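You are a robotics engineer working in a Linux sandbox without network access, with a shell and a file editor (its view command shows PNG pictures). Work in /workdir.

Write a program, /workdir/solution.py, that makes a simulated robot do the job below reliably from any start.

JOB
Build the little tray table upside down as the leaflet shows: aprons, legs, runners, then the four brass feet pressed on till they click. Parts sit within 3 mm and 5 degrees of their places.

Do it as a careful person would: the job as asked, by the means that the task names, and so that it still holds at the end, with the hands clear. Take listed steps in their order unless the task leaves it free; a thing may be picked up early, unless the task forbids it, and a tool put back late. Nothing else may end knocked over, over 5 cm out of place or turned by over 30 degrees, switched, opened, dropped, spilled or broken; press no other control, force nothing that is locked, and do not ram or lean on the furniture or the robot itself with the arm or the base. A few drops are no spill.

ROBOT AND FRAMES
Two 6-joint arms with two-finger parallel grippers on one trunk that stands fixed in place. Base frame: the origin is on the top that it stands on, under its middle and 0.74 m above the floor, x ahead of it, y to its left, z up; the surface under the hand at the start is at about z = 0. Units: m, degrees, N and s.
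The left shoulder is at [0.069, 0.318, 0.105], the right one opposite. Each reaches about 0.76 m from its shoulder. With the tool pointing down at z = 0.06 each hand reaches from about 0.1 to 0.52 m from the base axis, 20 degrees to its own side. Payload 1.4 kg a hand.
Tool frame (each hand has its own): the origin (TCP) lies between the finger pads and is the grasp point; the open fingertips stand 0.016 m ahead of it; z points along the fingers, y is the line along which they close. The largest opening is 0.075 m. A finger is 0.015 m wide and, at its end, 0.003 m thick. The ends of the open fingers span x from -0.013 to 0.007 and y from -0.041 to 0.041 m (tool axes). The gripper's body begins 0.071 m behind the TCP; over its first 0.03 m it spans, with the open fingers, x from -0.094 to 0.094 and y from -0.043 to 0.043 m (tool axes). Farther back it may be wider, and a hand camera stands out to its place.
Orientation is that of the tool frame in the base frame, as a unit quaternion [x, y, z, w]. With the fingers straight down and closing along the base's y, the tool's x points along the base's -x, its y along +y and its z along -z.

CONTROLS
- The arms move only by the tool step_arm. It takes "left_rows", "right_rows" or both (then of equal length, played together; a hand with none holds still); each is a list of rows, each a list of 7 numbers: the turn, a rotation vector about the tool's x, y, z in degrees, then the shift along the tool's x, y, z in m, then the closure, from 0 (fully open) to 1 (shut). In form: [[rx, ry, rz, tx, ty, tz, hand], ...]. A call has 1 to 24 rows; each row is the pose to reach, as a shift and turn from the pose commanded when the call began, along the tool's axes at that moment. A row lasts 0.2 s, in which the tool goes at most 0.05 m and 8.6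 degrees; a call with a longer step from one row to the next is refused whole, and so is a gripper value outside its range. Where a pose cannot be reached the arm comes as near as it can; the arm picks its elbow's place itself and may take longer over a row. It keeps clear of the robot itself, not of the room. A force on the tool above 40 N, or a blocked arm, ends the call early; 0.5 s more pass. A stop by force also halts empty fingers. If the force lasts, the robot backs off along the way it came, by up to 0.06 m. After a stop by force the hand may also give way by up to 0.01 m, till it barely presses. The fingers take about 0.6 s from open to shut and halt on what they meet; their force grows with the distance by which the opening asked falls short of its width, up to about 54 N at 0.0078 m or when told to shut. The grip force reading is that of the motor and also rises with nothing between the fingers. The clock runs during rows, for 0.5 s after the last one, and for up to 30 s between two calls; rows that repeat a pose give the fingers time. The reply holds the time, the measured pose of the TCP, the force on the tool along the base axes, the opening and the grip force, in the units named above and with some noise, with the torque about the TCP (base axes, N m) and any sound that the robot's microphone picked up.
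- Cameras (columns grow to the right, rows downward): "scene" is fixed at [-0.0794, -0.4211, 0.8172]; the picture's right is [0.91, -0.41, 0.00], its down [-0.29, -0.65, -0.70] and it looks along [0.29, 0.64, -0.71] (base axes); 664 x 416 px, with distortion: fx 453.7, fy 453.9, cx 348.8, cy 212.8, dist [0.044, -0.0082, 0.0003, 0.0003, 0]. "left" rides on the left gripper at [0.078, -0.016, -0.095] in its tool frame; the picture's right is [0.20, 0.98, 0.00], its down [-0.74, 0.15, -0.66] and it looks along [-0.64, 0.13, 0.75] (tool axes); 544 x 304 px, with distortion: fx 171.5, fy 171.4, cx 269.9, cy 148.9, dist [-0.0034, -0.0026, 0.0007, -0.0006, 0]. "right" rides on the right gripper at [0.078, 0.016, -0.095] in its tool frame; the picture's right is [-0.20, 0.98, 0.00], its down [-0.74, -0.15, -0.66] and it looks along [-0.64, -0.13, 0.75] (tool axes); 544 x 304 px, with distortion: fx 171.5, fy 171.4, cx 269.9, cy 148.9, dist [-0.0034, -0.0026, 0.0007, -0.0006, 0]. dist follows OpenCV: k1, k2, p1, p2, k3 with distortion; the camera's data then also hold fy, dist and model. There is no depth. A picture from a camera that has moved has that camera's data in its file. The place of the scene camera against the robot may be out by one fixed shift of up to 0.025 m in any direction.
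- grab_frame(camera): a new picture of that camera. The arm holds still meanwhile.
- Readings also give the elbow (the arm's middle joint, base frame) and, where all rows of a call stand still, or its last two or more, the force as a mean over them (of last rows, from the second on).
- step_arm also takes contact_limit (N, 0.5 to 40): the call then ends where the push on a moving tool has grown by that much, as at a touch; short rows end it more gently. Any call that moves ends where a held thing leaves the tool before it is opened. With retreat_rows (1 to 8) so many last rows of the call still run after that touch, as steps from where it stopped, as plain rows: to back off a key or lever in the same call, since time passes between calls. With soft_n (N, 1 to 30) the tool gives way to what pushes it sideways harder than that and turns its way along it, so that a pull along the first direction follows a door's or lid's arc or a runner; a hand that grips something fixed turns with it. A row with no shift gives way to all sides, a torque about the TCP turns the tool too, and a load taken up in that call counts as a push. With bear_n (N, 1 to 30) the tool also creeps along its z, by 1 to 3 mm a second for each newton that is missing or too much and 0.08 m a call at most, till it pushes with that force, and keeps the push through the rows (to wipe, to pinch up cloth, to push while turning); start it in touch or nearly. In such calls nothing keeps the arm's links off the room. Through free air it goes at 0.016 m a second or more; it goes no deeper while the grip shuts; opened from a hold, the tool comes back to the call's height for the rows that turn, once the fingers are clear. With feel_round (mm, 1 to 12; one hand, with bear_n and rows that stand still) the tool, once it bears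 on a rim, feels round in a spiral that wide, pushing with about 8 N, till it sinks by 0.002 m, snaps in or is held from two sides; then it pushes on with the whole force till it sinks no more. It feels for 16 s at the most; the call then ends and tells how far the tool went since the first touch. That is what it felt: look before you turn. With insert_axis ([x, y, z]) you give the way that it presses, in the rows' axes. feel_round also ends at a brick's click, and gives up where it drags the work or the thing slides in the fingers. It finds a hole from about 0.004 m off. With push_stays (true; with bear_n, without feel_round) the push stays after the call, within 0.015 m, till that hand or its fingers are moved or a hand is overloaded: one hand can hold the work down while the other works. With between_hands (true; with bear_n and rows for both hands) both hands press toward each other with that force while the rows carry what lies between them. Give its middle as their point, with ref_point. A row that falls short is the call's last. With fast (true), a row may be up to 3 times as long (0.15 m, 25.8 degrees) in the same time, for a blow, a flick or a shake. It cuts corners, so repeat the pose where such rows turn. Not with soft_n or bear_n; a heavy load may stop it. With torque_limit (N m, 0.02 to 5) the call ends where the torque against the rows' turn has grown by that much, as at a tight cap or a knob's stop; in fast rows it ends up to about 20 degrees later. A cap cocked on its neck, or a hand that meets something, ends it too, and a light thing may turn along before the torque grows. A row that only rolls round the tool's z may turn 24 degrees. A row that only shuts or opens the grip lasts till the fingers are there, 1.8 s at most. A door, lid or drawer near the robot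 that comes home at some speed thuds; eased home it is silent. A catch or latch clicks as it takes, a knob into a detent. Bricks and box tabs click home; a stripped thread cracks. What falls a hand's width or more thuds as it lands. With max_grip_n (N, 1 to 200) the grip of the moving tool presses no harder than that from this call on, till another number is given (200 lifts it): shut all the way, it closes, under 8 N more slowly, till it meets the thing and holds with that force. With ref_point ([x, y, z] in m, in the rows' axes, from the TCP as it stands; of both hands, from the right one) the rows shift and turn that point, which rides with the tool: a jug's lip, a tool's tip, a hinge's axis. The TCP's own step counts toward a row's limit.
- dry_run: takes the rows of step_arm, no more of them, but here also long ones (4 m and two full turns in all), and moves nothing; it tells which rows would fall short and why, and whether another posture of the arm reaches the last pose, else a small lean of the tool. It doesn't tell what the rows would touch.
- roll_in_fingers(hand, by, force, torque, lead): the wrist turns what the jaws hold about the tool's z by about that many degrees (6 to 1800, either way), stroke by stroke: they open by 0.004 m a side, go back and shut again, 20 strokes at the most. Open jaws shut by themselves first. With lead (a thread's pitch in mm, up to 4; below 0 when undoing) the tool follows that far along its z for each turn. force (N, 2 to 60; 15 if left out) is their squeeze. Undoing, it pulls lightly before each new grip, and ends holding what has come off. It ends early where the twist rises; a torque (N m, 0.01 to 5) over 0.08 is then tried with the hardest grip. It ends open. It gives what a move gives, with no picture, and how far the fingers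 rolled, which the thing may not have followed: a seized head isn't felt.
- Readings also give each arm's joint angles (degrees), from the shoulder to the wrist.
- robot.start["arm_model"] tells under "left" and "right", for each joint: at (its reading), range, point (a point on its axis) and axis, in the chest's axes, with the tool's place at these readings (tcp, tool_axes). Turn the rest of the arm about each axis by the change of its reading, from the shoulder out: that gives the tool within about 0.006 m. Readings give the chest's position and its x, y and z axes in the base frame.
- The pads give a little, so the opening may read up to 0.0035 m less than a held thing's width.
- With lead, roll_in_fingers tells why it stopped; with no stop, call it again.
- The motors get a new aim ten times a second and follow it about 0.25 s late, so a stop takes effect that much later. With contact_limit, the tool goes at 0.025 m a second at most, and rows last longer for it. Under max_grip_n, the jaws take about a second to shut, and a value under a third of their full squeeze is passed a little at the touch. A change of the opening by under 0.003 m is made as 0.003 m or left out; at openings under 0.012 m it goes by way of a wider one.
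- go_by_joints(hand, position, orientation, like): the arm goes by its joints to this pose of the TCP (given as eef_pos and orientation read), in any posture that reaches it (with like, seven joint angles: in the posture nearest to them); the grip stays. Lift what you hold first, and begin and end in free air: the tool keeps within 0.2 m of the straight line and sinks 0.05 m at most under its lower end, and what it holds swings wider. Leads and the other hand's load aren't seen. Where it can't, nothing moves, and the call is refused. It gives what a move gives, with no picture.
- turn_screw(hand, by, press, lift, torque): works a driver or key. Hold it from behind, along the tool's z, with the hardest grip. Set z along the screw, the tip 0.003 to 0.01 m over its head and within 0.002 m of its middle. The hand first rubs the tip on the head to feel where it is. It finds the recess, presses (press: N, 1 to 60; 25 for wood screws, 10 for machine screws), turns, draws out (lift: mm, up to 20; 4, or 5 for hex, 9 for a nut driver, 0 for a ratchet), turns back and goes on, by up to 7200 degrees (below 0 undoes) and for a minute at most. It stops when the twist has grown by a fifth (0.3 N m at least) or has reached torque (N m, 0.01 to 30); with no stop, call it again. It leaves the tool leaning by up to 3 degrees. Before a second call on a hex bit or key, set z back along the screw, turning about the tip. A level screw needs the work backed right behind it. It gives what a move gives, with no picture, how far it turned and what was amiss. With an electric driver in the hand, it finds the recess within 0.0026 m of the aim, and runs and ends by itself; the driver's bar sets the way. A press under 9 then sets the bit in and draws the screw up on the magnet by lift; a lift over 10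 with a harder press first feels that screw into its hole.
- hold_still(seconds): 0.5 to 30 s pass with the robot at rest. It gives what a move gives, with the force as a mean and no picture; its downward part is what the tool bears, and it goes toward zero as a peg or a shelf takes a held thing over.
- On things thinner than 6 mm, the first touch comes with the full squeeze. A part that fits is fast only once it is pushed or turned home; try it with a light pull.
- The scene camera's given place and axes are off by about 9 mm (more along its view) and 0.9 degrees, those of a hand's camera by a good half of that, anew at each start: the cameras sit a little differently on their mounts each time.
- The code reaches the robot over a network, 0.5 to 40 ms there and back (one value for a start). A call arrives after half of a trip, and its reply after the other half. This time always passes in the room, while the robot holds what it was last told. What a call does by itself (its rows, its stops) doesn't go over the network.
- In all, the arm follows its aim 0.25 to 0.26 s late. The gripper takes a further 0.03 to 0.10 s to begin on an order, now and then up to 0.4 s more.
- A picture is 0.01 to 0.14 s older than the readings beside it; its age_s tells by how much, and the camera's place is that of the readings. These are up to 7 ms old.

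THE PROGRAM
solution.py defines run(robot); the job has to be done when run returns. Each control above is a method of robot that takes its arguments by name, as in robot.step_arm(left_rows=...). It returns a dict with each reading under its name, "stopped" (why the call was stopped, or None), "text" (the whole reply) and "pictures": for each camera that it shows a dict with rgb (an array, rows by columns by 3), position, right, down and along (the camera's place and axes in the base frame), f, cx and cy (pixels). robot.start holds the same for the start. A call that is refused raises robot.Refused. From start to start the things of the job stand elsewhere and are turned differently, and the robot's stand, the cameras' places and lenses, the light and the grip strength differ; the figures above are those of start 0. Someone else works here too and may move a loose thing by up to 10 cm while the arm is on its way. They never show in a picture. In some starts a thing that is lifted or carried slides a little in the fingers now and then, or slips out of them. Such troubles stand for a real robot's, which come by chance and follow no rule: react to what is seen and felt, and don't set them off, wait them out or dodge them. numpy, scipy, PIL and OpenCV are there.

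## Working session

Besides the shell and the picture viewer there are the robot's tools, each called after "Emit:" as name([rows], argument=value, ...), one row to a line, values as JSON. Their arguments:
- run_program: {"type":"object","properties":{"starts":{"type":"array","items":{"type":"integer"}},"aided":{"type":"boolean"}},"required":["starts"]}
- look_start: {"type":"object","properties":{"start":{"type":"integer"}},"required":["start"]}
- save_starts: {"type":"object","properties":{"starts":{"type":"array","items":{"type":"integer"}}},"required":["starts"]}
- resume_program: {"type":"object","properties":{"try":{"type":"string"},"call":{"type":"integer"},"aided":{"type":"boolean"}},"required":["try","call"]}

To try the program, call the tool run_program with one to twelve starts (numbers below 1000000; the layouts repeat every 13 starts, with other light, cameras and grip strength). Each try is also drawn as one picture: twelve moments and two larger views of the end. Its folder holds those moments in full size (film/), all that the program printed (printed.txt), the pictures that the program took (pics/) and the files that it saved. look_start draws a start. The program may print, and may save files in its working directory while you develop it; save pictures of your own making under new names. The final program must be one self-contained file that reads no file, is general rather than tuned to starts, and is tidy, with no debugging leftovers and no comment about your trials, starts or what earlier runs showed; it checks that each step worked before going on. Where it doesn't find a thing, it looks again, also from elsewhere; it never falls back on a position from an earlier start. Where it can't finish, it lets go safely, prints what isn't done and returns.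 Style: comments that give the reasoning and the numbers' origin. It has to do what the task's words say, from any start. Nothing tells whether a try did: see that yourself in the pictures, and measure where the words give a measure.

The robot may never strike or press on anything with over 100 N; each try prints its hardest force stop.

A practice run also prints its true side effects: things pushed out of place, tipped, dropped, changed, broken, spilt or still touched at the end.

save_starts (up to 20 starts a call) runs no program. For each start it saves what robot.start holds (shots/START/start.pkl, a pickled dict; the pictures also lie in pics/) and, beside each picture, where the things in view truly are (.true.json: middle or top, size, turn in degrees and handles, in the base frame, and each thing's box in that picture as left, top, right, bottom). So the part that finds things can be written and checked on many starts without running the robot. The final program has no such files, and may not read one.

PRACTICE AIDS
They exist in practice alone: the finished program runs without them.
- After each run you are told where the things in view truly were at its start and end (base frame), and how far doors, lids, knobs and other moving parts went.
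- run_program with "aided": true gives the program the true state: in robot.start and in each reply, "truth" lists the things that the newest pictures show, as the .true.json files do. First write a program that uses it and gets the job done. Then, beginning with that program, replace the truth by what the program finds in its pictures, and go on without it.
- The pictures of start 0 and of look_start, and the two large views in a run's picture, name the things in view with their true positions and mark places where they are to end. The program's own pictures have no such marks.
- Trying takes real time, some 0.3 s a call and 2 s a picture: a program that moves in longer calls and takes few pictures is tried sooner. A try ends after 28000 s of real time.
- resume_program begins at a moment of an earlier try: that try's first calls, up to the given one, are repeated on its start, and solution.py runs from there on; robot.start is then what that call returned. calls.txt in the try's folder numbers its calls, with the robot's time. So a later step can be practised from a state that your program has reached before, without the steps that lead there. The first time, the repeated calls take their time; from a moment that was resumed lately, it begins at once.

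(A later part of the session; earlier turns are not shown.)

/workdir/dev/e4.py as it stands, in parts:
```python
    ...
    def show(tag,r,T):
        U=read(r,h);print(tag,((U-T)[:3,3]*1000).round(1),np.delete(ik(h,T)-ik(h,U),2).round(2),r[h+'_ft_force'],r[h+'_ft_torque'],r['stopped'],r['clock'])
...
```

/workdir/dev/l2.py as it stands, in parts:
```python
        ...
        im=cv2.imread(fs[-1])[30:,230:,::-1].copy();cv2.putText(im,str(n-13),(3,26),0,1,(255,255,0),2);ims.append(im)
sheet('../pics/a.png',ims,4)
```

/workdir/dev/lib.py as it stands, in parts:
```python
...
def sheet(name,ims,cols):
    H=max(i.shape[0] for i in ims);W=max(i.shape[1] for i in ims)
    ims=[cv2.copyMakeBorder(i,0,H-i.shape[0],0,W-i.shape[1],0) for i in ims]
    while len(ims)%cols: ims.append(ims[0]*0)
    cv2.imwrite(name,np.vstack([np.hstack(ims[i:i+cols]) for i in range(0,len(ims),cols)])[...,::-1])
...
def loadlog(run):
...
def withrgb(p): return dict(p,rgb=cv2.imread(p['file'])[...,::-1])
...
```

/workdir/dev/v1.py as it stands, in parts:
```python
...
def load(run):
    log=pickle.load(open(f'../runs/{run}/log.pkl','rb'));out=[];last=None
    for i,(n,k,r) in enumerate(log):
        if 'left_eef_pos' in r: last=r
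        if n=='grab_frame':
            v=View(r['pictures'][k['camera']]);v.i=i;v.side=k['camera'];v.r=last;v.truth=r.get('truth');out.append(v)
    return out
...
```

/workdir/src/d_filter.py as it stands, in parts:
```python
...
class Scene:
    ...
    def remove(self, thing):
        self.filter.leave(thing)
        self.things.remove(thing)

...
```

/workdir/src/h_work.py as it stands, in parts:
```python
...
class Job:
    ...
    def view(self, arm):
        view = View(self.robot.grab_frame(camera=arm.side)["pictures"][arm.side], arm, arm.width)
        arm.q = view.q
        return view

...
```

Emit:
run_program(starts=[13,14,15,22], aided=true)

```text
start 13: the program ran to its end; ended at 557 s after 341 calls; force stops 0; side effects: soban runner0 is still touched; picture: runs/009_start13/film.png
truly, at the start (base frame, m): tray table top middle [0.295, 0.228, 0.009], turned -95.0 degrees; long apron middle [0.36, -0.065, 0.021], turned -90.0 degrees; short apron middle [0.458, -0.07, 0.016], turned 81.0 degrees; foot runner middle [0.208, 0.591, 0.019], turned 93.0 degrees; long apron middle [0.405, -0.065, 0.021], turned -90.0 degrees; short apron middle [0.315, -0.065, 0.021], turned -90.0 degrees; foot runner middle [0.214, -0.099, 0.019], turned 106.0 degrees; forked leg middle [0.375, 0.65, 0.064], turned -90.0 degrees; forked leg middle [0.375, 0.58, 0.064], turned -90.0 degrees; forked leg middle [0.375, 0.51, 0.064], turned -90.0 degrees; forked leg middle [0.375, 0.44, 0.064], turned -90.0 degrees; brass foot middle [0.258, 0.63, 0.012], turned -22.0 degrees; brass foot middle [0.325, 0.559, 0.012], turned 100.0 degrees; brass foot middle [0.202, 0.42, 0.012], turned 34.0 degrees; brass foot middle [0.32, 0.44, 0.012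], turned -120.0 degrees; patchwork cloth middle [0.329, -0.333, 0.024], its own corners [[0.332, -0.345, 0.006], [0.3, -0.449, 0.006], [0.359, -0.296, 0.031], [0.298, -0.28, 0.014]], 15% lying open
truly, at the end (base frame, m): tray table top middle [0.295, 0.228, 0.009], turned -95.0 degrees; long apron middle [0.36, 0.223, 0.027], turned -95.0 degrees; short apron middle [0.286, 0.12, 0.027], turned -5.0 degrees; foot runner middle [0.3, 0.309, 0.113], turned -4.0 degrees; long apron middle [0.229, 0.233, 0.027], turned -95.0 degrees; short apron middle [0.303, 0.336, 0.027], turned -4.0 degrees; foot runner middle [0.214, -0.099, 0.019], turned 106.0 degrees; forked leg middle [0.354, 0.141, 0.07], turned 86.0 degrees; forked leg middle [0.234, 0.315, 0.069], turned 85.0 degrees; forked leg middle [0.222, 0.152, 0.07], turned -95.0 degrees; forked leg middle [0.367, 0.305, 0.07], turned -95.0 degrees; brass foot middle [0.258, 0.63, 0.012], turned -22.0 degrees; brass foot middle [0.325, 0.559, 0.012], turned 100.0 degrees; brass foot middle [0.202, 0.42, 0.012], turned 34.0 degrees; brass foot middle [0.32, 0.44, 0.012], turned -120.0 degrees; leg tray middle [0.31, 0.545, 0.012], turned -90.0 degrees
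 4.13] [-0.0777 -0.1392  0.2952  0.0038  0.0327  0.1743]
      pic 121 left w22.9
        fit top  62 q0.91 s1.0   [-0.   0.   0.1 -0.3  0.  -0. ]
        fit runner held 73 q0.50 s0.1   [ 0.  0.  0. -0.  0. -0.]
 328  538.2 seen [-0.08  0.2   0.13 -1.2  -0.72  4.12] 1.54
 329  541.2 read [-0.    0.06  0.04 -0.9  -0.68  4.17] [-0.1277 -0.156   0.2991 -0.0912  0.0154  0.1692]
      pic 122 left w22.9
        fit top  55 q0.90 s0.4   [-0.  -0.  -0.   0.1 -0.  -0. ]
        fit runner held 72 q0.49 s0.1   [0. 0. 0. 0. 0. 0.]
 330  541.2 seen [-0.01  0.17  0.08 -0.81 -0.52  4.12] 1.05
 331  544.5 lowered [ 0.38 -0.61  0.21 -0.49 -0.7   1.82]
      pic 123 left w22.9
        fit top  56 q0.90 s1.1   [-0.  -0.  -0.   0.4 -0.   0. ]
        fit runner held 71 q0.51 s0.1   [ 0. -0.  0.  0. -0.  0.]
 332  544.5 seen [ 0.33 -0.53  0.32 -0.53 -0.62  2.01]
 333  547.7 read [ 0.03  0.05  0.11 -0.89 -0.51  4.21] [-0.1092 -0.16    0.3281 -0.1277  0.0535  0.219 ]
      pic 124 left w22.9
        fit top  61 q0.91 s0.9   [ 0.   0.   0.1 -0.3  0.1  0. ]
        fit runner held 71 q0.48 s0.2   [0. 0. 0. 0. 0. 0.]
 334  547.7 seen [ 0.    0.14  0.09 -0.89 -1.    4.4 ] 1.46
 335  550.7 read [-0.09  0.18 -0.08 -1.37 -1.    4.35] [-0.1366 -0.1386  0.282   0.0405 -0.0696  0.0649]
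      pic 125 left w22.9
        fit top  68 q0.91 s1.1   [-0.   0.   0.1 -0.4  0.1 -0.1]
        fit runner held 75 q0.49 s0.2   [ 0. -0.  0. -0.  0.  0.]
 336  550.7 seen [-0.14  0.19 -0.08 -1.42 -1.39  4.67] 2.09
 337  553.7 read [ 0.12  0.06 -0.01 -0.38 -0.65  4.04] [-0.2272 -0.0612  0.2781 -0.182   0.1424  0.2073]
      pic 126 left w22.9
        fit top  56 q0.90 s0.4   [-0.  -0.  -0.   0.1 -0.1 -0. ]
        fit runner held 72 q0.50 s0.1   [ 0. -0.  0.  0. -0.  0.]
 338  553.7 seen [ 0.06  0.09  0.04 -0.54 -0.49  4.23] 0.77
 339  557.0 lowered [ 0.27 -0.52  0.16 -0.45 -0.93  2.14]
      pic 127 left w22.9
        fit top  55 q0.90 s1.3   [-0.  -0.  -0.1  0.5 -0.1  0. ]
        fit runner held 72 q0.49 s0.1   [ 0.  0.  0.  0. -0.  0.]
 340  557.0 seen [ 0.26 -0.48  0.29 -0.53 -0.47  1.92]
Traceback (most recent call last):
  File "solution.py", line 1316, in run
    try:J.build()
        ~~~~~~~^^
  File "solution.py", line 1232, in build
    (self.insert if move.final else self.put_down)(kind, move)
    ~~~~~~~~~~~~~~~~~~~~~~~~~~~~~~~~~~~~~~~~~~~~~~^^^^^^^^^^^^
  File "solution.py", line 1195, in insert
    raise Trouble(f"a {kind.shape.name} won't go in")
<run_path>.Trouble: a runner won't go in

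start 14: the program ran to its end; ended at 153 s after 99 calls; force stops 0; side effects: soban long0 is still touched; picture: runs/009_start14/film.png
truly, at the start (base frame, m): tray table top middle [0.297, 0.127, 0.009], turned -95.0 degrees; long apron middle [0.367, -0.171, 0.021], turned -93.0 degrees; short apron middle [0.277, -0.166, 0.021], turned -93.0 degrees; foot runner middle [0.268, 0.491, 0.011], turned -89.0 degrees; long apron middle [0.412, -0.174, 0.021], turned -93.0 degrees; short apron middle [0.322, -0.168, 0.021], turned -93.0 degrees; foot runner middle [0.196, -0.12, 0.019], turned 81.0 degrees; forked leg middle [0.375, 0.55, 0.064], turned -90.0 degrees; forked leg middle [0.375, 0.48, 0.064], turned -90.0 degrees; forked leg middle [0.375, 0.41, 0.064], turned -90.0 degrees; forked leg middle [0.375, 0.34, 0.064], turned -90.0 degrees; brass foot middle [0.301, 0.608, 0.007], turned 86.0 degrees; brass foot middle [0.165, 0.39, 0.007], turned -131.0 degrees; brass foot middle [0.34, 0.448, 0.012], turned -93.0 degrees; patchwork cloth middle [0.329, -0.433, 0.024], its own corners [[0.332, -0.445, 0.006], [0.3, -0.549, 0.006], [0.359, -0.396, 0.031], [0.298, -0.38, 0.014]], 15% lying open; apron tray middle [0.317, -0.168, 0.008], turned -93.0 degrees
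truly, at the end (base frame, m): tray table top middle [0.296, 0.127, 0.009], turned -95.0 degrees; long apron middle [0.231, 0.133, 0.027], turned -95.0 degrees; short apron middle [0.277, -0.166, 0.021], turned -93.0 degrees; foot runner middle [0.268, 0.491, 0.011], turned -89.0 degrees; long apron middle [0.412, -0.174, 0.021], turned -93.0 degrees; short apron middle [0.322, -0.168, 0.021], turned -93.0 degrees; foot runner middle [0.196, -0.12, 0.019], turned 81.0 degrees; forked leg middle [0.375, 0.55, 0.064], turned -90.0 degrees; forked leg middle [0.375, 0.48, 0.064], turned -90.0 degrees; forked leg middle [0.375, 0.41, 0.064], turned -90.0 degrees; forked leg middle [0.375, 0.34, 0.064], turned -90.0 degrees; brass foot middle [0.301, 0.608, 0.007], turned 86.0 degrees; brass foot middle [0.165, 0.39, 0.007], turned -131.0 degrees; brass foot middle [0.34, 0.448, 0.012], turned -93.0 degrees; apron tray middle [0.317, -0.168, 0.008], turned -93.0 degrees; leg tray middle [0.31, 0.445, 0.012], turned -90.0 degrees
0.114   0.0708  0.0773]
      pic 36 right w7.2
        fit top  396 q0.83 s1.8   [ 0.   0.  -0.  -0.2 -0.3  0.4]
        fit long apron held 44 q0.63 s0.2   [-0.  0.  0. -0. -0.  0.]
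  86  133.5 seen [-0.16  0.    0.1  -0.21 -0.38  4.32] 0.595330530495504
  87  136.9 lowered [-0.07  0.47 -0.04 -1.28 -0.08  1.12]
      pic 37 right w7.2
        fit top  396 q0.86 s1.2   [-0.  -0.   0.1 -0.2 -0.5 -0.2]
        fit long apron held 43 q0.60 s0.3   [-0.  0. -0.  0. -0.  0.]
  88  136.9 seen [-0.12  0.62 -0.01 -1.22 -0.41  1.54]
  89  139.9 read [ 0.06 -0.18 -0.01 -0.17  0.36  3.78] [ 0.0111  0.2899 -0.3278  0.1865 -0.1121 -0.0127]
      pic 38 right w7.2
        fit top  438 q0.81 s1.3   [ 0.  -0.  -0.1  0.2  0.1  0.2]
        fit long apron held 43 q0.63 s0.3   [ 0.  0. -0.  0.  0. -0.]
  90  139.9 seen [ 0.   -0.08  0.18 -0.21 -0.56  4.18] 0.91
  91  143.1 read [-0.02 -0.08  0.08 -0.39 -0.13  3.48] [ 0.0319  0.2172 -0.1289 -0.0207 -0.0036  0.0452]
      pic 39 right w7.2
        fit top  437 q0.80 s1.1   [ 0.   0.   0.  -0.2 -0.4  0.1]
        fit long apron held 42 q0.66 s0.3   [ 0.  0. -0.  0.  0.  0.]
  92  143.1 seen [-0.12  0.02  0.1  -0.15 -0.31  3.96] 0.500779750381381
  93  146.4 lowered [-0.04  0.41 -0.13 -1.22  1.2   0.75]
      pic 40 right w7.2
        fit top  437 q0.84 s3.2   [-0.1 -0.  -0.1  0.5  0.6 -0.6]
        fit long apron held 41 q0.64 s0.2   [-0.  0. -0. -0.  0.  0.]
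  94  146.4 seen [ 0.01  0.56  0.01 -1.15 -0.33  1.7 ]
  95  149.5 read [-0.35 -0.06  0.13 -0.86 -0.74  3.67] [-0.0207  0.3951 -0.4392  0.1911  0.3345  0.1376]
      pic 41 right w7.2
        fit top  435 q0.81 s1.0   [ 0.   0.   0.1 -0.3 -0.4  0.1]
        fit long apron held 42 q0.69 s0.3   [ 0.  0.  0.  0.  0. -0.]
  96  149.5 seen [-0.42  0.05  0.03 -0.16 -0.34  3.6 ] 0.42993003418787046
  97  152.9 lowered [-0.15  0.32 -0.1  -1.25  0.34  1.76]
      pic 42 right w7.2
        fit top  436 q0.83 s0.9   [ 0.   0.   0.  -0.2 -0.3  0.1]
        fit long apron held 41 q0.65 s0.1   [-0.  0. -0. -0. -0.  0.]
  98  152.9 seen [-0.17  0.4  -0.02 -1.08 -0.4   1.74]
Traceback (most recent call last):
  File "solution.py", line 1316, in run
    try:J.build()
        ~~~~~~~^^
  File "solution.py", line 1232, in build
    (self.insert if move.final else self.put_down)(kind, move)
    ~~~~~~~~~~~~~~~~~~~~~~~~~~~~~~~~~~~~~~~~~~~~~~^^^^^^^^^^^^
  File "solution.py", line 1195, in insert
    raise Trouble(f"a {kind.shape.name} won't go in")
<run_path>.Trouble: a long apron won't go in

start 15: the program ran to its end; ended at 177 s after 118 calls; force stops 0; side effects: soban long1 is still touched; picture: runs/009_start15/film.png
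truly, at the start (base frame, m): tray table top middle [0.315, -0.204, 0.009], turned -12.0 degrees; long apron middle [0.36, -0.465, 0.021], turned -90.0 degrees; short apron middle [0.27, -0.465, 0.021], turned -90.0 degrees; foot runner middle [0.163, 0.016, 0.017], turned 54.0 degrees; long apron middle [0.405, -0.465, 0.021], turned -90.0 degrees; short apron middle [0.475, -0.461, 0.016], turned -89.0 degrees; foot runner middle [0.163, -0.474, 0.017], turned 157.0 degrees; forked leg middle [0.367, 0.251, 0.064], turned -90.0 degrees; forked leg middle [0.367, 0.181, 0.064], turned -90.0 degrees; forked leg middle [0.368, 0.111, 0.064], turned -90.0 degrees; forked leg middle [0.368, 0.041, 0.064], turned -90.0 degrees; brass foot middle [0.404, 0.245, 0.012], turned 163.0 degrees; brass foot middle [0.328, 0.093, 0.012], turned -5.0 degrees; brass foot middle [0.313, 0.19, 0.012], turned -62.0 degrees; brass foot middle [0.464, 0.066, 0.007], turned 39.0 degrees; apron tray middle [0.31, -0.465, 0.008], turned -90.0 degrees
truly, at the end (base frame, m): tray table top middle [0.315, -0.204, 0.009], turned -12.0 degrees; long apron middle [0.302, -0.268, 0.027], turned -12.0 degrees; short apron middle [0.27, -0.465, 0.021], turned -90.0 degrees; foot runner middle [0.163, 0.016, 0.017], turned 54.0 degrees; long apron middle [0.328, -0.139, 0.03], turned -12.0 degrees; short apron middle [0.475, -0.461, 0.016], turned -89.0 degrees; foot runner middle [0.163, -0.474, 0.017], turned 157.0 degrees; forked leg middle [0.367, 0.251, 0.064], turned -90.0 degrees; forked leg middle [0.367, 0.181, 0.064], turned -90.0 degrees; forked leg middle [0.368, 0.111, 0.064], turned -90.0 degrees; forked leg middle [0.368, 0.041, 0.064], turned -90.0 degrees; brass foot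 middle [0.404, 0.245, 0.012], turned 163.0 degrees; brass foot middle [0.328, 0.093, 0.012], turned -5.0 degrees; brass foot middle [0.313, 0.19, 0.012], turned -62.0 degrees; brass foot middle [0.464, 0.066, 0.007], turned 39.0 degrees; leg tray middle [0.302, 0.145, 0.012], turned -90.0 degrees
ht w7.4
        fit top  225 q0.84 s2.2   [ 0.1 -0.1  0.   0.1  0.4 -0.1]
        fit long apron held 29 q0.81 s0.3   [-0.  0. -0. -0.  0. -0.]
 105  157.9 seen [ 0.29 -0.57  0.02  0.85 -0.29  2.68]
 106  160.9 read [-0.    0.1  -0.05 -0.24 -0.6   5.49] [-0.0919 -0.0317  0.0983  0.0097  0.0557  0.0459]
      pic 43 right w7.4
        fit top  225 q0.84 s1.5   [-0.   0.  -0.  -0.2 -0.1  0.1]
        fit long apron held 29 q0.80 s0.3   [-0.  -0.1 -0.   0.   0.   0. ]
 107  160.9 seen [ 0.08 -0.09 -0.01 -0.12 -0.12  5.2 ] 0.1771905807156545
 108  164.3 lowered [ 0.33 -0.64  0.07  0.84 -0.07  2.7 ]
      pic 44 right w7.4
        fit top  226 q0.85 s1.3   [ 0.  -0.   0.1 -0.2  0.4 -0.1]
        fit long apron held 29 q0.81 s0.1   [-0.  0. -0. -0.  0. -0.]
 109  164.3 seen [ 0.31 -0.67  0.04  1.17 -0.22  2.43]
 110  167.4 read [-0.09  0.    0.15 -0.69 -0.92  5.25] [ 0.0041 -0.1448  0.2336 -0.0172 -0.08    0.1359]
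      pic 45 right w7.4
        fit top  226 q0.84 s2.5   [-0.   0.  -0.1  0.3 -0.7  0.2]
        fit long apron held 29 q0.77 s0.3   [-0. -0. -0.  0.  0.  0.]
 111  167.4 seen [-0.06 -0.08  0.23 -0.98 -0.19  5.04] 1.17
 112  170.5 read [-0.07  0.07  0.17 -0.6  -0.62  4.92] [ 0.0023 -0.0277  0.1705 -0.0291 -0.0218  0.1699]
      pic 46 right w7.4
        fit top  226 q0.84 s2.1   [-0.   0.  -0.1  0.2 -0.6  0.1]
        fit long apron held 29 q0.77 s0.2   [-0. -0. -0.  0. -0.  0.]
 113  170.5 seen [-0.03  0.05  0.25 -0.74 -0.05  4.78] 0.9
 114  173.5 read [-0.07  0.03  0.04 -0.34  0.28  5.21] [ 0.0992  0.0675 -0.0287  0.0187 -0.0226 -0.0613]
      pic 47 right w7.4
        fit top  225 q0.84 s0.5   [-0.   0.   0.  -0.1  0.1  0. ]
        fit long apron held 29 q0.80 s0.1   [-0. -0. -0.  0.  0.  0.]
 115  173.5 seen [ 0.   -0.01 -0.04  0.08  0.02  4.84] 0.12511897308512734
 116  176.8 lowered [ 0.37 -0.73  0.29  0.43  0.6   1.98]
      pic 48 right w7.4
        fit top  230 q0.86 s2.8   [ 0.  -0.   0.1 -0.5  0.8 -0.1]
        fit long apron held 29 q0.81 s0.5   [-0. -0. -0. -0.  0. -0.]
 117  176.8 seen [ 0.32 -0.73  0.07  1.46 -0.29  1.66]
Traceback (most recent call last):
  File "solution.py", line 1316, in run
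    try:J.build()
        ~~~~~~~^^
  File "solution.py", line 1232, in build
    (self.insert if move.final else self.put_down)(kind, move)
    ~~~~~~~~~~~~~~~~~~~~~~~~~~~~~~~~~~~~~~~~~~~~~~^^^^^^^^^^^^
  File "solution.py", line 1195, in insert
    raise Trouble(f"a {kind.shape.name} won't go in")
<run_path>.Trouble: a long apron won't go in

start 22: the program ran to its end; ended at 152 s after 104 calls; force stops 0; side effects: none; picture: runs/009_start22/film.png
truly, at the start (base frame, m): tray table top middle [0.245, 0.28, 0.009], turned -90.0 degrees; long apron middle [0.317, -0.025, 0.021], turned -92.0 degrees; short apron middle [0.227, -0.022, 0.021], turned -92.0 degrees; foot runner middle [0.121, 0.607, 0.019], turned 166.0 degrees; long apron middle [0.362, -0.027, 0.021], turned -92.0 degrees; short apron middle [0.272, -0.023, 0.021], turned -92.0 degrees; foot runner middle [0.143, -0.07, 0.019], turned 92.0 degrees; forked leg middle [0.31, 0.687, 0.064], turned -88.0 degrees; forked leg middle [0.313, 0.617, 0.064], turned -88.0 degrees; forked leg middle [0.316, 0.547, 0.064], turned -88.0 degrees; forked leg middle [0.319, 0.477, 0.064], turned -88.0 degrees; brass foot middle [0.194, 0.683, 0.012], turned 127.0 degrees; brass foot middle [0.272, 0.561, 0.012], turned 155.0 degrees; brass foot middle [0.276, 0.596, 0.012], turned 174.0 degrees; brass foot middle [0.426, 0.534, 0.007], turned 7.0 degrees; tray table leaflet middle [0.533, 0.223, 0.133], turned -92.0 degrees
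truly, at the end (base frame, m): tray table top middle [0.245, 0.28, 0.009], turned -90.0 degrees; long apron middle [0.311, 0.28, 0.027], turned -90.0 degrees; short apron middle [0.227, -0.022, 0.021], turned -92.0 degrees; foot runner middle [0.121, 0.607, 0.019], turned 166.0 degrees; long apron middle [0.179, 0.28, 0.027], turned -90.0 degrees; short apron middle [0.272, -0.023, 0.021], turned -92.0 degrees; foot runner middle [0.143, -0.07, 0.019], turned 92.0 degrees; forked leg middle [0.31, 0.687, 0.064], turned -88.0 degrees; forked leg middle [0.313, 0.617, 0.064], turned -88.0 degrees; forked leg middle [0.316, 0.547, 0.064], turned -88.0 degrees; forked leg middle [0.319, 0.477, 0.064], turned -88.0 degrees; brass foot middle [0.194, 0.683, 0.012], turned 127.0 degrees; brass foot middle [0.272, 0.561, 0.012], turned 155.0 degrees; brass foot middle [0.276, 0.596, 0.012], turned 174.0 degrees; brass foot middle [0.426, 0.534, 0.007], turned 7.0 degrees; apron tray middle [0.267, -0.023, 0.008], turned -92.0 degrees
OVE long apron left [ 0.3622 -0.0266  0.0047] [ 0.    -0.066  0.01 ] True 1.08 [  0.    0.    0.   42.    0.  -27.5]
      pic 31 left w16.2
        fit long apron  46 q0.31 s1.4   [ 0.  -0.1 -0.1  1.2 -1.1  0.4]
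      pic 32 left w16.2
        fit long apron  56 q0.32 s1.3   [ 0.  -0.  -0.1  0.3  0.4  0.3]
      pic 33 left w16.2
        fit long apron  56 q0.45 s0.9   [-0.  -0.  -0.1  0.5 -0.2  0.2]
      pic 34 left w7.3
        fit long apron held 56 q0.70 s0.9 MOVED  [-0.2  0.6 -0.3  0.2 -0.  -1.9]
      pic 35 left w7.3
        fit top  287 q0.80 s1.3   [-0.1 -0.   0.1 -0.1 -0.1 -0.2]
        fit long apron held 56 q0.59 s1.3   [-0.  -0.2  0.  -0.   0.  -0.3]
  90  134.9 read [-0.27  0.    0.19  0.04 -0.66 10.65] [-0.0058  0.1906  0.0009  0.0799 -0.0337  0.2006]
      pic 36 left w7.3
        fit top  237 q0.79 s1.0   [ 0.   0.   0.1 -0.2  0.2  0.1]
        fit long apron held 56 q0.63 s0.9   [ 0.   0.   0.   0.1  0.1 -0.4]
  91  134.9 seen [-0.29  0.07  0.2   0.48 -0.69 10.3 ] 1.15
  92  138.0 read [ 0.03  0.04 -0.01 -0.1   0.31 11.2 ] [-0.0066  0.0416 -0.0622 -0.0049  0.0451 -0.0024]
      pic 37 left w7.3
        fit top  242 q0.75 s1.2   [-0.  -0.  -0.   0.2 -0.1 -0.1]
        fit long apron held 56 q0.61 s0.6   [ 0.  -0.   0.   0.   0.  -0.1]
  93  138.0 seen [ 0.02  0.06  0.11  0.01  0.22 11.23] 0.41170133191536507
  94  141.3 lowered [-0.32  0.1   0.   -0.06 -0.16  1.46]
  95  144.1 down [ 0.25  0.19 -0.23  0.15  0.1  -1.72]
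      pic 38 left w7.3
        fit top  279 q0.53 s1.8  BAD [-0.  -0.  -0.1  0.5 -0.2 -0.2]
        fit long apron held 45 q0.69 s0.2   [ 0.   0.   0.   0.   0.  -0.1]
  96  144.1 seen [ 0.15  0.19 -0.11  0.52 -0.08 -1.71]
      pic 39 left w16.2
        fit top  288 q0.67 s1.7   [-0.1 -0.  -0.1  0.5 -0.3 -0.1]
        fit long apron  45 q0.71 s0.3   [-0.2 -0.1  0.  -0.   0.2  0.1]
 100  147.8 released [ -0.04   0.08  -0.08   0.47 -65.89   8.35]
 100  147.8 MOVE short apron left [ 0.2268 -0.0221  0.0048] [0.108 0.    0.01 ] True 1.01 [  0.     5.     0.    -1.39   0.   -27.96]
      pic 40 left w16.2
        fit short apron  15 q0.27 s0.4  BAD [ 0.   0.   0.   0.  -0.3  0. ]
Traceback (most recent call last):
  File "solution.py", line 1316, in run
    try:J.build()
        ~~~~~~~^^
  File "solution.py", line 1231, in build
    self.pick(kind, move)
    ~~~~~~~~~^^^^^^^^^^^^
  File "solution.py", line 1120, in pick
    raise Lost(f"a {kind.shape.name} isn't where it was")
<run_path>.Lost: a short apron isn't where it was
```

```bash
cd /workdir; grep -v "fit\|pic" runs/009_start13/printed.txt | cut -c1-170 | head -120
```

```text
  48   64.6 surveyed ['patchwork cloth', 'leg tray', 'flat bamboo basket', 'apron tray', 'tray table leaflet'] 15
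  48   64.6 MOVE long apron left [ 0.3598 -0.0648  0.0049] [0.    0.066 0.01 ] True 1.17 [  0.    -5.     0.    43.39   0.   -27.96]
  65  100.0 read [-0.23  0.11  0.14 -0.23 -0.59  9.79] [-0.0255  0.1764  0.0719 -0.0218  0.0873  0.1669]
  66  100.0 seen [-0.37  0.12  0.41 -1.48 -1.37  9.65] 2.57
  67  103.1 read [-0.29 -0.12  0.04 -0.19 -0.16  9.39] [ 0.1269  0.335  -0.0098 -0.0476 -0.1521 -0.089 ]
  68  103.1 seen [-0.39  0.81  0.21 -1.46 -0.64  9.23] 1.78
  69  106.2 read [-0.42 -0.01 -0.1  -0.01 -1.15 10.31] [ 0.0163  0.2229 -0.1017  0.306  -0.0636 -0.1154]
  70  106.2 seen [-0.5  -0.97 -0.02  0.12 -1.63 11.71] 1.65
  71  109.4 lowered [ 0.41  0.06 -0.09  0.28  0.64  2.08]
  72  112.1 down [ 0.65 -0.01  0.09  0.53  0.59  0.73]
  73  112.1 seen [ 0.55  0.01  0.09  0.01 -0.13  0.92]
  77  115.4 released [ 0.24  0.19 -0.09 -0.06 65.99 10.75]
  77  115.4 MOVE long apron left [ 0.405  -0.0647  0.0044] [ 0.    -0.066  0.01 ] True 1.41 [  0.   -10.     0.    44.78   0.   -28.3 ]
  92  139.3 read [-0.3   0.06  0.13  0.16 -1.05 10.  ] [-0.119   0.1359  0.1405 -0.0132  0.0212  0.2502]
  93  139.3 seen [-0.49  0.05  0.37 -0.89 -1.54 10.3 ] 2.38
  94  142.3 read [ 0.06  0.    0.03  0.13 -0.27 10.34] [-0.0647 -0.1077  0.222  -0.1963  0.0106  0.0932]
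  95  142.3 seen [-0.13  0.05  0.07 -0.31 -1.03 10.62] 1.19
  96  145.4 read [-0.42  0.09  0.01  0.64 -1.05  9.75] [-0.291   0.3331  0.0717 -0.0231  0.0358  0.3048]
  97  145.4 seen [-0.42  0.04  0.07  0.24 -1.52  9.98] 1.65
  98  148.6 lowered [ 0.33 -0.01 -0.06  0.44  0.03  2.75]
  99  151.4 down [ 0.66 -0.15 -0.03  0.96  0.83  1.37]
 100  151.4 seen [ 0.48 -0.11  0.08  0.28  0.2   1.27]
 104  154.8 released [  0.05  -0.06  -0.07   0.29 -66.04  11.14]
 104  154.8 MOVE short apron left [ 0.3148 -0.0644  0.0043] [-0.108  0.     0.01 ] True 1.18 [  0.    -5.     0.     1.39   0.   -27.96]
 120  181.8 read [-0.09  0.24 -0.09 -1.19 -0.91 10.62] [-0.1131 -0.0038  0.1161  0.1374 -0.0427  0.0308]
 121  181.8 seen [-0.22  0.21 -0.01 -0.85 -0.92 10.61] 1.26
 122  184.9 read [-0.05  0.15 -0.15 -0.02  0.07 10.12] [ 0.0127  0.2179 -0.0018 -0.0626 -0.0308 -0.1574]
 123  184.9 seen [-0.19  0.14 -0.03 -0.3   0.03 10.36] 0.3043613521895575
 124  188.1 lowered [ 0.16 -0.26  0.03  0.28 -0.36  3.18]
 125  190.9 down [ 0.0303 -0.1452  0.14   -0.1347  0.2363  0.1667]
 126  190.9 seen [ 0.051  -0.1896  0.2114 -0.1768  0.0572  0.4827]
 130  194.2 released [   0.19   -0.11   90.21 -108.06   -0.18   10.48]
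 130  194.2 MOVE short apron right [ 0.4579 -0.0694 -0.0006] [0.108 0.    0.01 ] True 1.68 [  0.   -10.     0.     2.78   0.   -28.3 ]
 146  223.2 read [-0.07  0.12  0.05 -0.06 -0.3  11.47] [-0.041   0.1269 -0.3311  0.2983  0.0847  0.0899]
 147  223.2 seen [ 0.09  0.37  0.16  0.84 -0.78 11.08] 1.27
 148  226.3 read [-0.19  0.26 -0.14 -0.27 -0.43  8.98] [-0.0549  0.2571  0.0004  0.0371  0.1504 -0.0969]
 149  226.3 seen [-0.08  0.35  0.05  0.01 -0.35  8.82] 0.4057911271868609
 150  229.6 lowered [-0.31  0.35  0.14 -1.48 -0.29  1.25]
 151  232.3 down [ 0.42  0.05 -0.12 -0.83  0.26 -0.11]
 152  232.3 seen [ 0.4053  0.142  -0.0975  0.5241 -0.1209 -0.1465]
 156  235.7 released [  0.21   0.43  89.9  108.12   0.52   9.85]
 156  235.7 MOVE leg left [0.3752 0.4402 0.0055] [-0.082  0.066  0.01 ] True 0.12492994852770614 [  0.    5.    0.   -0.    0.  -73.5]
 175  273.3 read [-0.13 -0.08  0.12  0.43 -0.77 33.45] [-0.0194  0.0379  0.2941 -0.1961 -0.096   0.1355]
 176  273.3 seen [-0.12 -0.03  0.18  0.74 -1.16 33.75] 1.43
 177  276.4 read [-0.07 -0.1   0.09  0.25 -0.48 33.53] [ 0.0294  0.0138  0.2977 -0.2459 -0.1083  0.0598]
 178  276.4 seen [-0.19  0.01  0.05 -0.55 -1.12 33.91] 1.26
 179  279.6 read [-0.25 -0.12  0.02  0.16 -1.42 33.76] [ 0.0521 -0.0041  0.2647 -0.024  -0.138  -0.0345]
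 180  279.6 seen [-0.28 -0.    0.09 -0.48 -2.01 33.79] 2.08
 181  282.9 lowered [-0.06  0.   -0.12  0.59 -1.25 25.63]
 183  288.6 down [ 0.9   0.06 -0.24  0.47  0.87  0.99]
 184  288.6 seen [ 0.73  0.1  -0.32  0.34  0.02  1.17]
 188  292.0 released [  0.73   0.1   -0.32 -81.66  66.02  11.17]
 188  292.0 MOVE leg left [0.3751 0.5105 0.0054] [ 0.082 -0.066  0.01 ] True 0.2547655652114852 [ -0.    0.  -15.   -0.    0.  -73.5]
 205  331.8 read [-0.19  0.09  0.08 -0.09 -0.95 34.07] [-0.0612  0.0909  0.1519 -0.0442 -0.0649  0.1436]
 206  331.8 seen [-0.18  0.15  0.04 -0.59 -1.5  34.02] 1.63
 207  334.8 read [-0.06  0.07 -0.04  0.12 -0.85 33.85] [-0.1692 -0.0028  0.2778 -0.1895  0.0099  0.1259]
 208  334.8 seen [-0.12  0.14 -0.03 -0.15 -1.73 33.79] 1.74
 209  337.9 read [-0.12 -0.01  0.07  0.06 -0.76 34.24] [-0.0327  0.004   0.1741 -0.0961 -0.0913  0.1056]
 210  337.9 seen [-0.19  0.02  0.14 -0.51 -1.22 34.09] 1.36
 211  341.1 lowered [ 0.04 -0.09  0.16  0.13 -0.18 25.97]
 213  346.8 down [ 0.58 -0.31  0.32  0.52  0.67  0.92]
 214  346.8 seen [ 0.57 -0.23  0.39 -0.5   0.19  0.9 ]
 218  350.1 released [  0.27  -0.22   0.9   81.71 -65.77  11.48]
 218  350.1 MOVE leg left [0.376  0.581  0.0051] [-0.082 -0.066  0.01 ] True 0.49130847201987354 [  1.31   9.94 -14.96  -0.     0.   -73.5 ]
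 234  379.5 read [ 0.13 -0.07 -0.18 -0.28  1.14 34.11] [-0.061  -0.1061  0.2432 -0.046   0.1368 -0.1152]
 235  379.5 seen [ 0.1  -0.02 -0.25  0.33  0.73 34.44] 0.86
 236  382.6 read [ 0.19 -0.17  0.06  0.17  0.83 34.13] [-0.1099 -0.0779  0.1902 -0.0772  0.2341  0.1828]
 237  382.6 seen [ 0.19 -0.11  0.02  0.87  0.38 34.45] 0.95
 238  385.7 read [ 0.15 -0.02  0.01 -0.59  1.05 34.28] [-0.095  -0.1443  0.2429 -0.0055  0.0913  0.1136]
 239  385.7 seen [ 0.14  0.03 -0.18 -0.09  0.21 34.46] 0.2761852894634055
 240  389.0 lowered [ 0.19 -0.13 -0.05  0.37  0.58 27.04]
 242  394.7 down [-0.3  -0.05  0.08  0.2   0.31  1.12]
 243  394.7 seen [-0.28 -0.05  0.09  0.74 -0.11  1.3 ]
 247  398.1 released [  -0.08    0.44 -179.91  -82.74  -65.89   11.3 ]
 247  398.1 MOVE leg left [0.3755 0.6512 0.0052] [0.082 0.066 0.01 ] True 1.12 [ -21.55   -2.84 -163.69   -0.      0.    -73.5 ]
 262  425.3 read [ 0.06 -0.23  0.22  0.59  0.89 34.03] [-0.1021 -0.0744  0.3101 -0.1773  0.1938  0.3227]
 263  425.3 seen [ 0.15 -0.28  0.2   2.05  1.25 34.22] 2.45
 264  428.4 read [ 0.12 -0.25  0.17 -0.06  1.15 33.19] [-0.224   0.0052  0.4016 -0.3024  0.1966  0.3997]
 265  428.4 seen [ 0.04 -0.18 -0.7   1.18  1.63 33.26] 2.2
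 266  431.5 read [ 0.03  0.05  0.31 -0.57  0.31 34.23] [-0.0678 -0.0313  0.2158 -0.2847 -0.0487  0.3921]
 267  431.5 seen [ 0.15 -0.09  0.16  0.16  1.33 34.25] 1.38
 268  434.8 lowered [-0.19 -0.29 -0.12  0.08 -0.77 27.24]
 270  440.5 down [-0.54  0.14  0.11 -1.07 -0.63  1.24]
 271  440.5 seen [-0.44 -0.04 -0.03  0.14 -0.25  1.38]
 275  443.8 released [ -0.41  -0.16 179.75  82.25  66.08  11.53]
 275  443.8 MOVE runner left [0.2085 0.5906 0.0123] [-0.082  0.     0.105] True 0.36684096734978855 [  0.    -5.     0.    17.39   0.   -18.46]
 292  481.2 read [ 0.13  0.02  0.14 -0.79 -0.   24.24] [-0.0667 -0.1777  0.3384 -0.1626  0.1459  0.1952]
 293  481.2 seen [ 0.04  0.05  0.07 -0.61 -0.36 24.39] 0.78
 294  484.2 read [-0.15  0.28  0.03 -1.03 -1.08 24.07] [-0.1243  0.0216  0.2015  0.0674 -0.1087  0.1643]
 295  484.2 seen [-0.11  0.25  0.07 -1.07 -1.08 24.15] 1.61
 296  487.2 read [-0.04  0.27  0.03 -1.26 -0.72 24.19] [-0.1197 -0.0397  0.2313  0.0753  0.0045  0.1468]
 297  487.2 seen [-0.05  0.23  0.11 -1.37 -0.72 24.26] 1.65
 298  490.6 lowered [-0.02  0.15  0.02 -0.62 -0.61 16.49]
 299  494.7 down [ 0.02 -0.64 -0.08 -0.33 -0.47  1.53]
 300  494.7 seen [ 0.02 -0.58 -0.01 -0.38 -0.62  1.7 ]
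 301  498.0 read [-0.01  0.14  0.06 -0.91 -0.68  3.76] [-0.1263 -0.072   0.2842 -0.0715  0.0183  0.1858]
 302  498.0 seen [-0.05  0.25  0.07 -0.78 -0.57  3.85] 1.04
 303  501.0 read [-0.    0.28 -0.06 -1.02 -0.95  3.76] [-0.2097  0.027   0.1994  0.0481  0.0398  0.1443]
 304  501.0 seen [-0.03  0.32  0.   -0.84 -0.63  3.81] 1.05
 305  504.0 read [ 0.02  0.08  0.08 -0.03 -0.17  4.06] [-0.0501  0.0613  0.0914 -0.0842  0.0336  0.1244]
 306  504.0 seen [-0.    0.17  0.2  -0.14 -0.24  4.19] 0.5773185006495902
 307  507.2 lowered [ 0.05 -0.37  0.   -0.14 -0.09  1.51]
 308  507.2 seen [ 0.05 -0.37 -0.02 -0.21 -0.52  1.63]
 309  510.2 read [-0.1   0.06  0.17 -1.03 -0.4   4.13] [ 0.0127 -0.1611  0.2623 -0.0346 -0.0773  0.1631]
 310  510.2 seen [-0.07  0.12  0.18 -1.02 -0.87  4.22] 1.56
 311  513.2 read [-0.09  0.19  0.05 -0.15 -0.67  4.2 ] [-0.0923  0.1464 -0.0289  0.0765 -0.0571  0.1496]
 312  513.2 seen [-0.04  0.24  0.05 -0.37 -0.59  4.27] 0.77
 313  516.2 read [ 0.04  0.21  0.06 -0.99 -0.96  3.83] [-0.2275 -0.0391  0.2246  0.0116  0.082   0.2865]
 314  516.2 seen [ 0.04  0.26  0.12 -1.01 -0.73  3.89] 1.38
 315  519.5 lowered [ 0.31 -0.44  0.24 -0.31 -0.37  1.65]
 316  519.5 seen [ 0.18 -0.34  0.18 -0.57 -0.64  1.78]
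 317  522.7 read [-0.18  0.01 -0.09 -1.18 -0.82  4.11] [-0.0267 -0.2471  0.3765 -0.1033 -0.183  -0.0536]
 318  522.7 seen [-0.12  0.14  0.07 -1.3  -0.4   4.32] 1.41
 319  525.8 read [-0.04  0.13 -0.03 -1.15 -0.66  3.68] [-0.0962 -0.1302  0.3733 -0.1074 -0.0245  0.072 ]
 320  525.8 seen [-0.08  0.21  0.08 -1.21 -0.62  3.93] 1.43
 321  528.8 read [-0.04  0.15 -0.02 -0.77 -0.84  4.07] [-0.1534 -0.0345  0.1985 -0.0109 -0.0102  0.136 ]
 322  528.8 seen [-0.04  0.21  0.12 -0.86 -0.65  4.36] 1.23
 323  532.0 lowered [ 0.22 -0.28  0.14 -0.03 -0.63  1.44]
 324  532.0 seen [ 0.19 -0.27  0.16 -0.15 -0.64  1.85]
 325  535.2 read [ 0.1   0.08  0.13 -0.36 -0.71  4.22] [-0.2165 -0.0319  0.1757 -0.0854  0.13    0.338 ]
```

```bash
cd /workdir/dev && cat > show.py <<'E'
# show.py run pic pic ... [-s scale] [-c crop] : pictures with their fitted points
from lib import *
a=sys.argv[1:];run=a.pop(0);sc=2;crop=None;raw=False;cols=None
if '-s' in a:i=a.index('-s');sc=float(a[i+1]);del a[i:i+2]
if '-n' in a:i=a.index('-n');cols=int(a[i+1]);del a[i:i+2]
if '-c' in a:i=a.index('-c');crop=list(map(int,a[i+1].split(',')));del a[i:i+2]
if '-r' in a:a.remove('-r');raw=True
log=loadlog(run);P=[p for n,k,r in log if n=='grab_frame' for c,p in r['pictures'].items() if c!='scene']
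F=[];f=open(f'../runs/{run}/fits.pkl','rb')
while True:
    try:F.append(pickle.load(f))
    except EOFError:break
ims=[]
for n in map(int,a):
    im=cv2.resize(withrgb(P[n-1])['rgb'],None,fx=sc,fy=sc,interpolation=cv2.INTER_CUBIC)
    for m,name,px,sup,pose,good in F:
        if m==n and not raw:
            for u,w in zip(px,sup):cv2.circle(im,tuple(((u+.5)*sc*16-8).astype(int)),14,((0,255,0) if good else (0,255,255)) if w>0.3 else (255,0,255),-1,cv2.LINE_AA,4)
    if crop:im=im[int(crop[1]*sc):int(crop[3]*sc),int(crop[0]*sc):int(crop[2]*sc)].copy()
    cv2.putText(im,str(n),(3,18),0,.7,(255,255,0),2);ims.append(im)
sheet('../pics/a.png',ims,cols or max(1,int(1900//ims[0].shape[1])))
E
python3 show.py 009_start22 31 32 33 34 36 38 39 40 -s 2.2 -c 140,20,420,304
```

```text
(no output)
```

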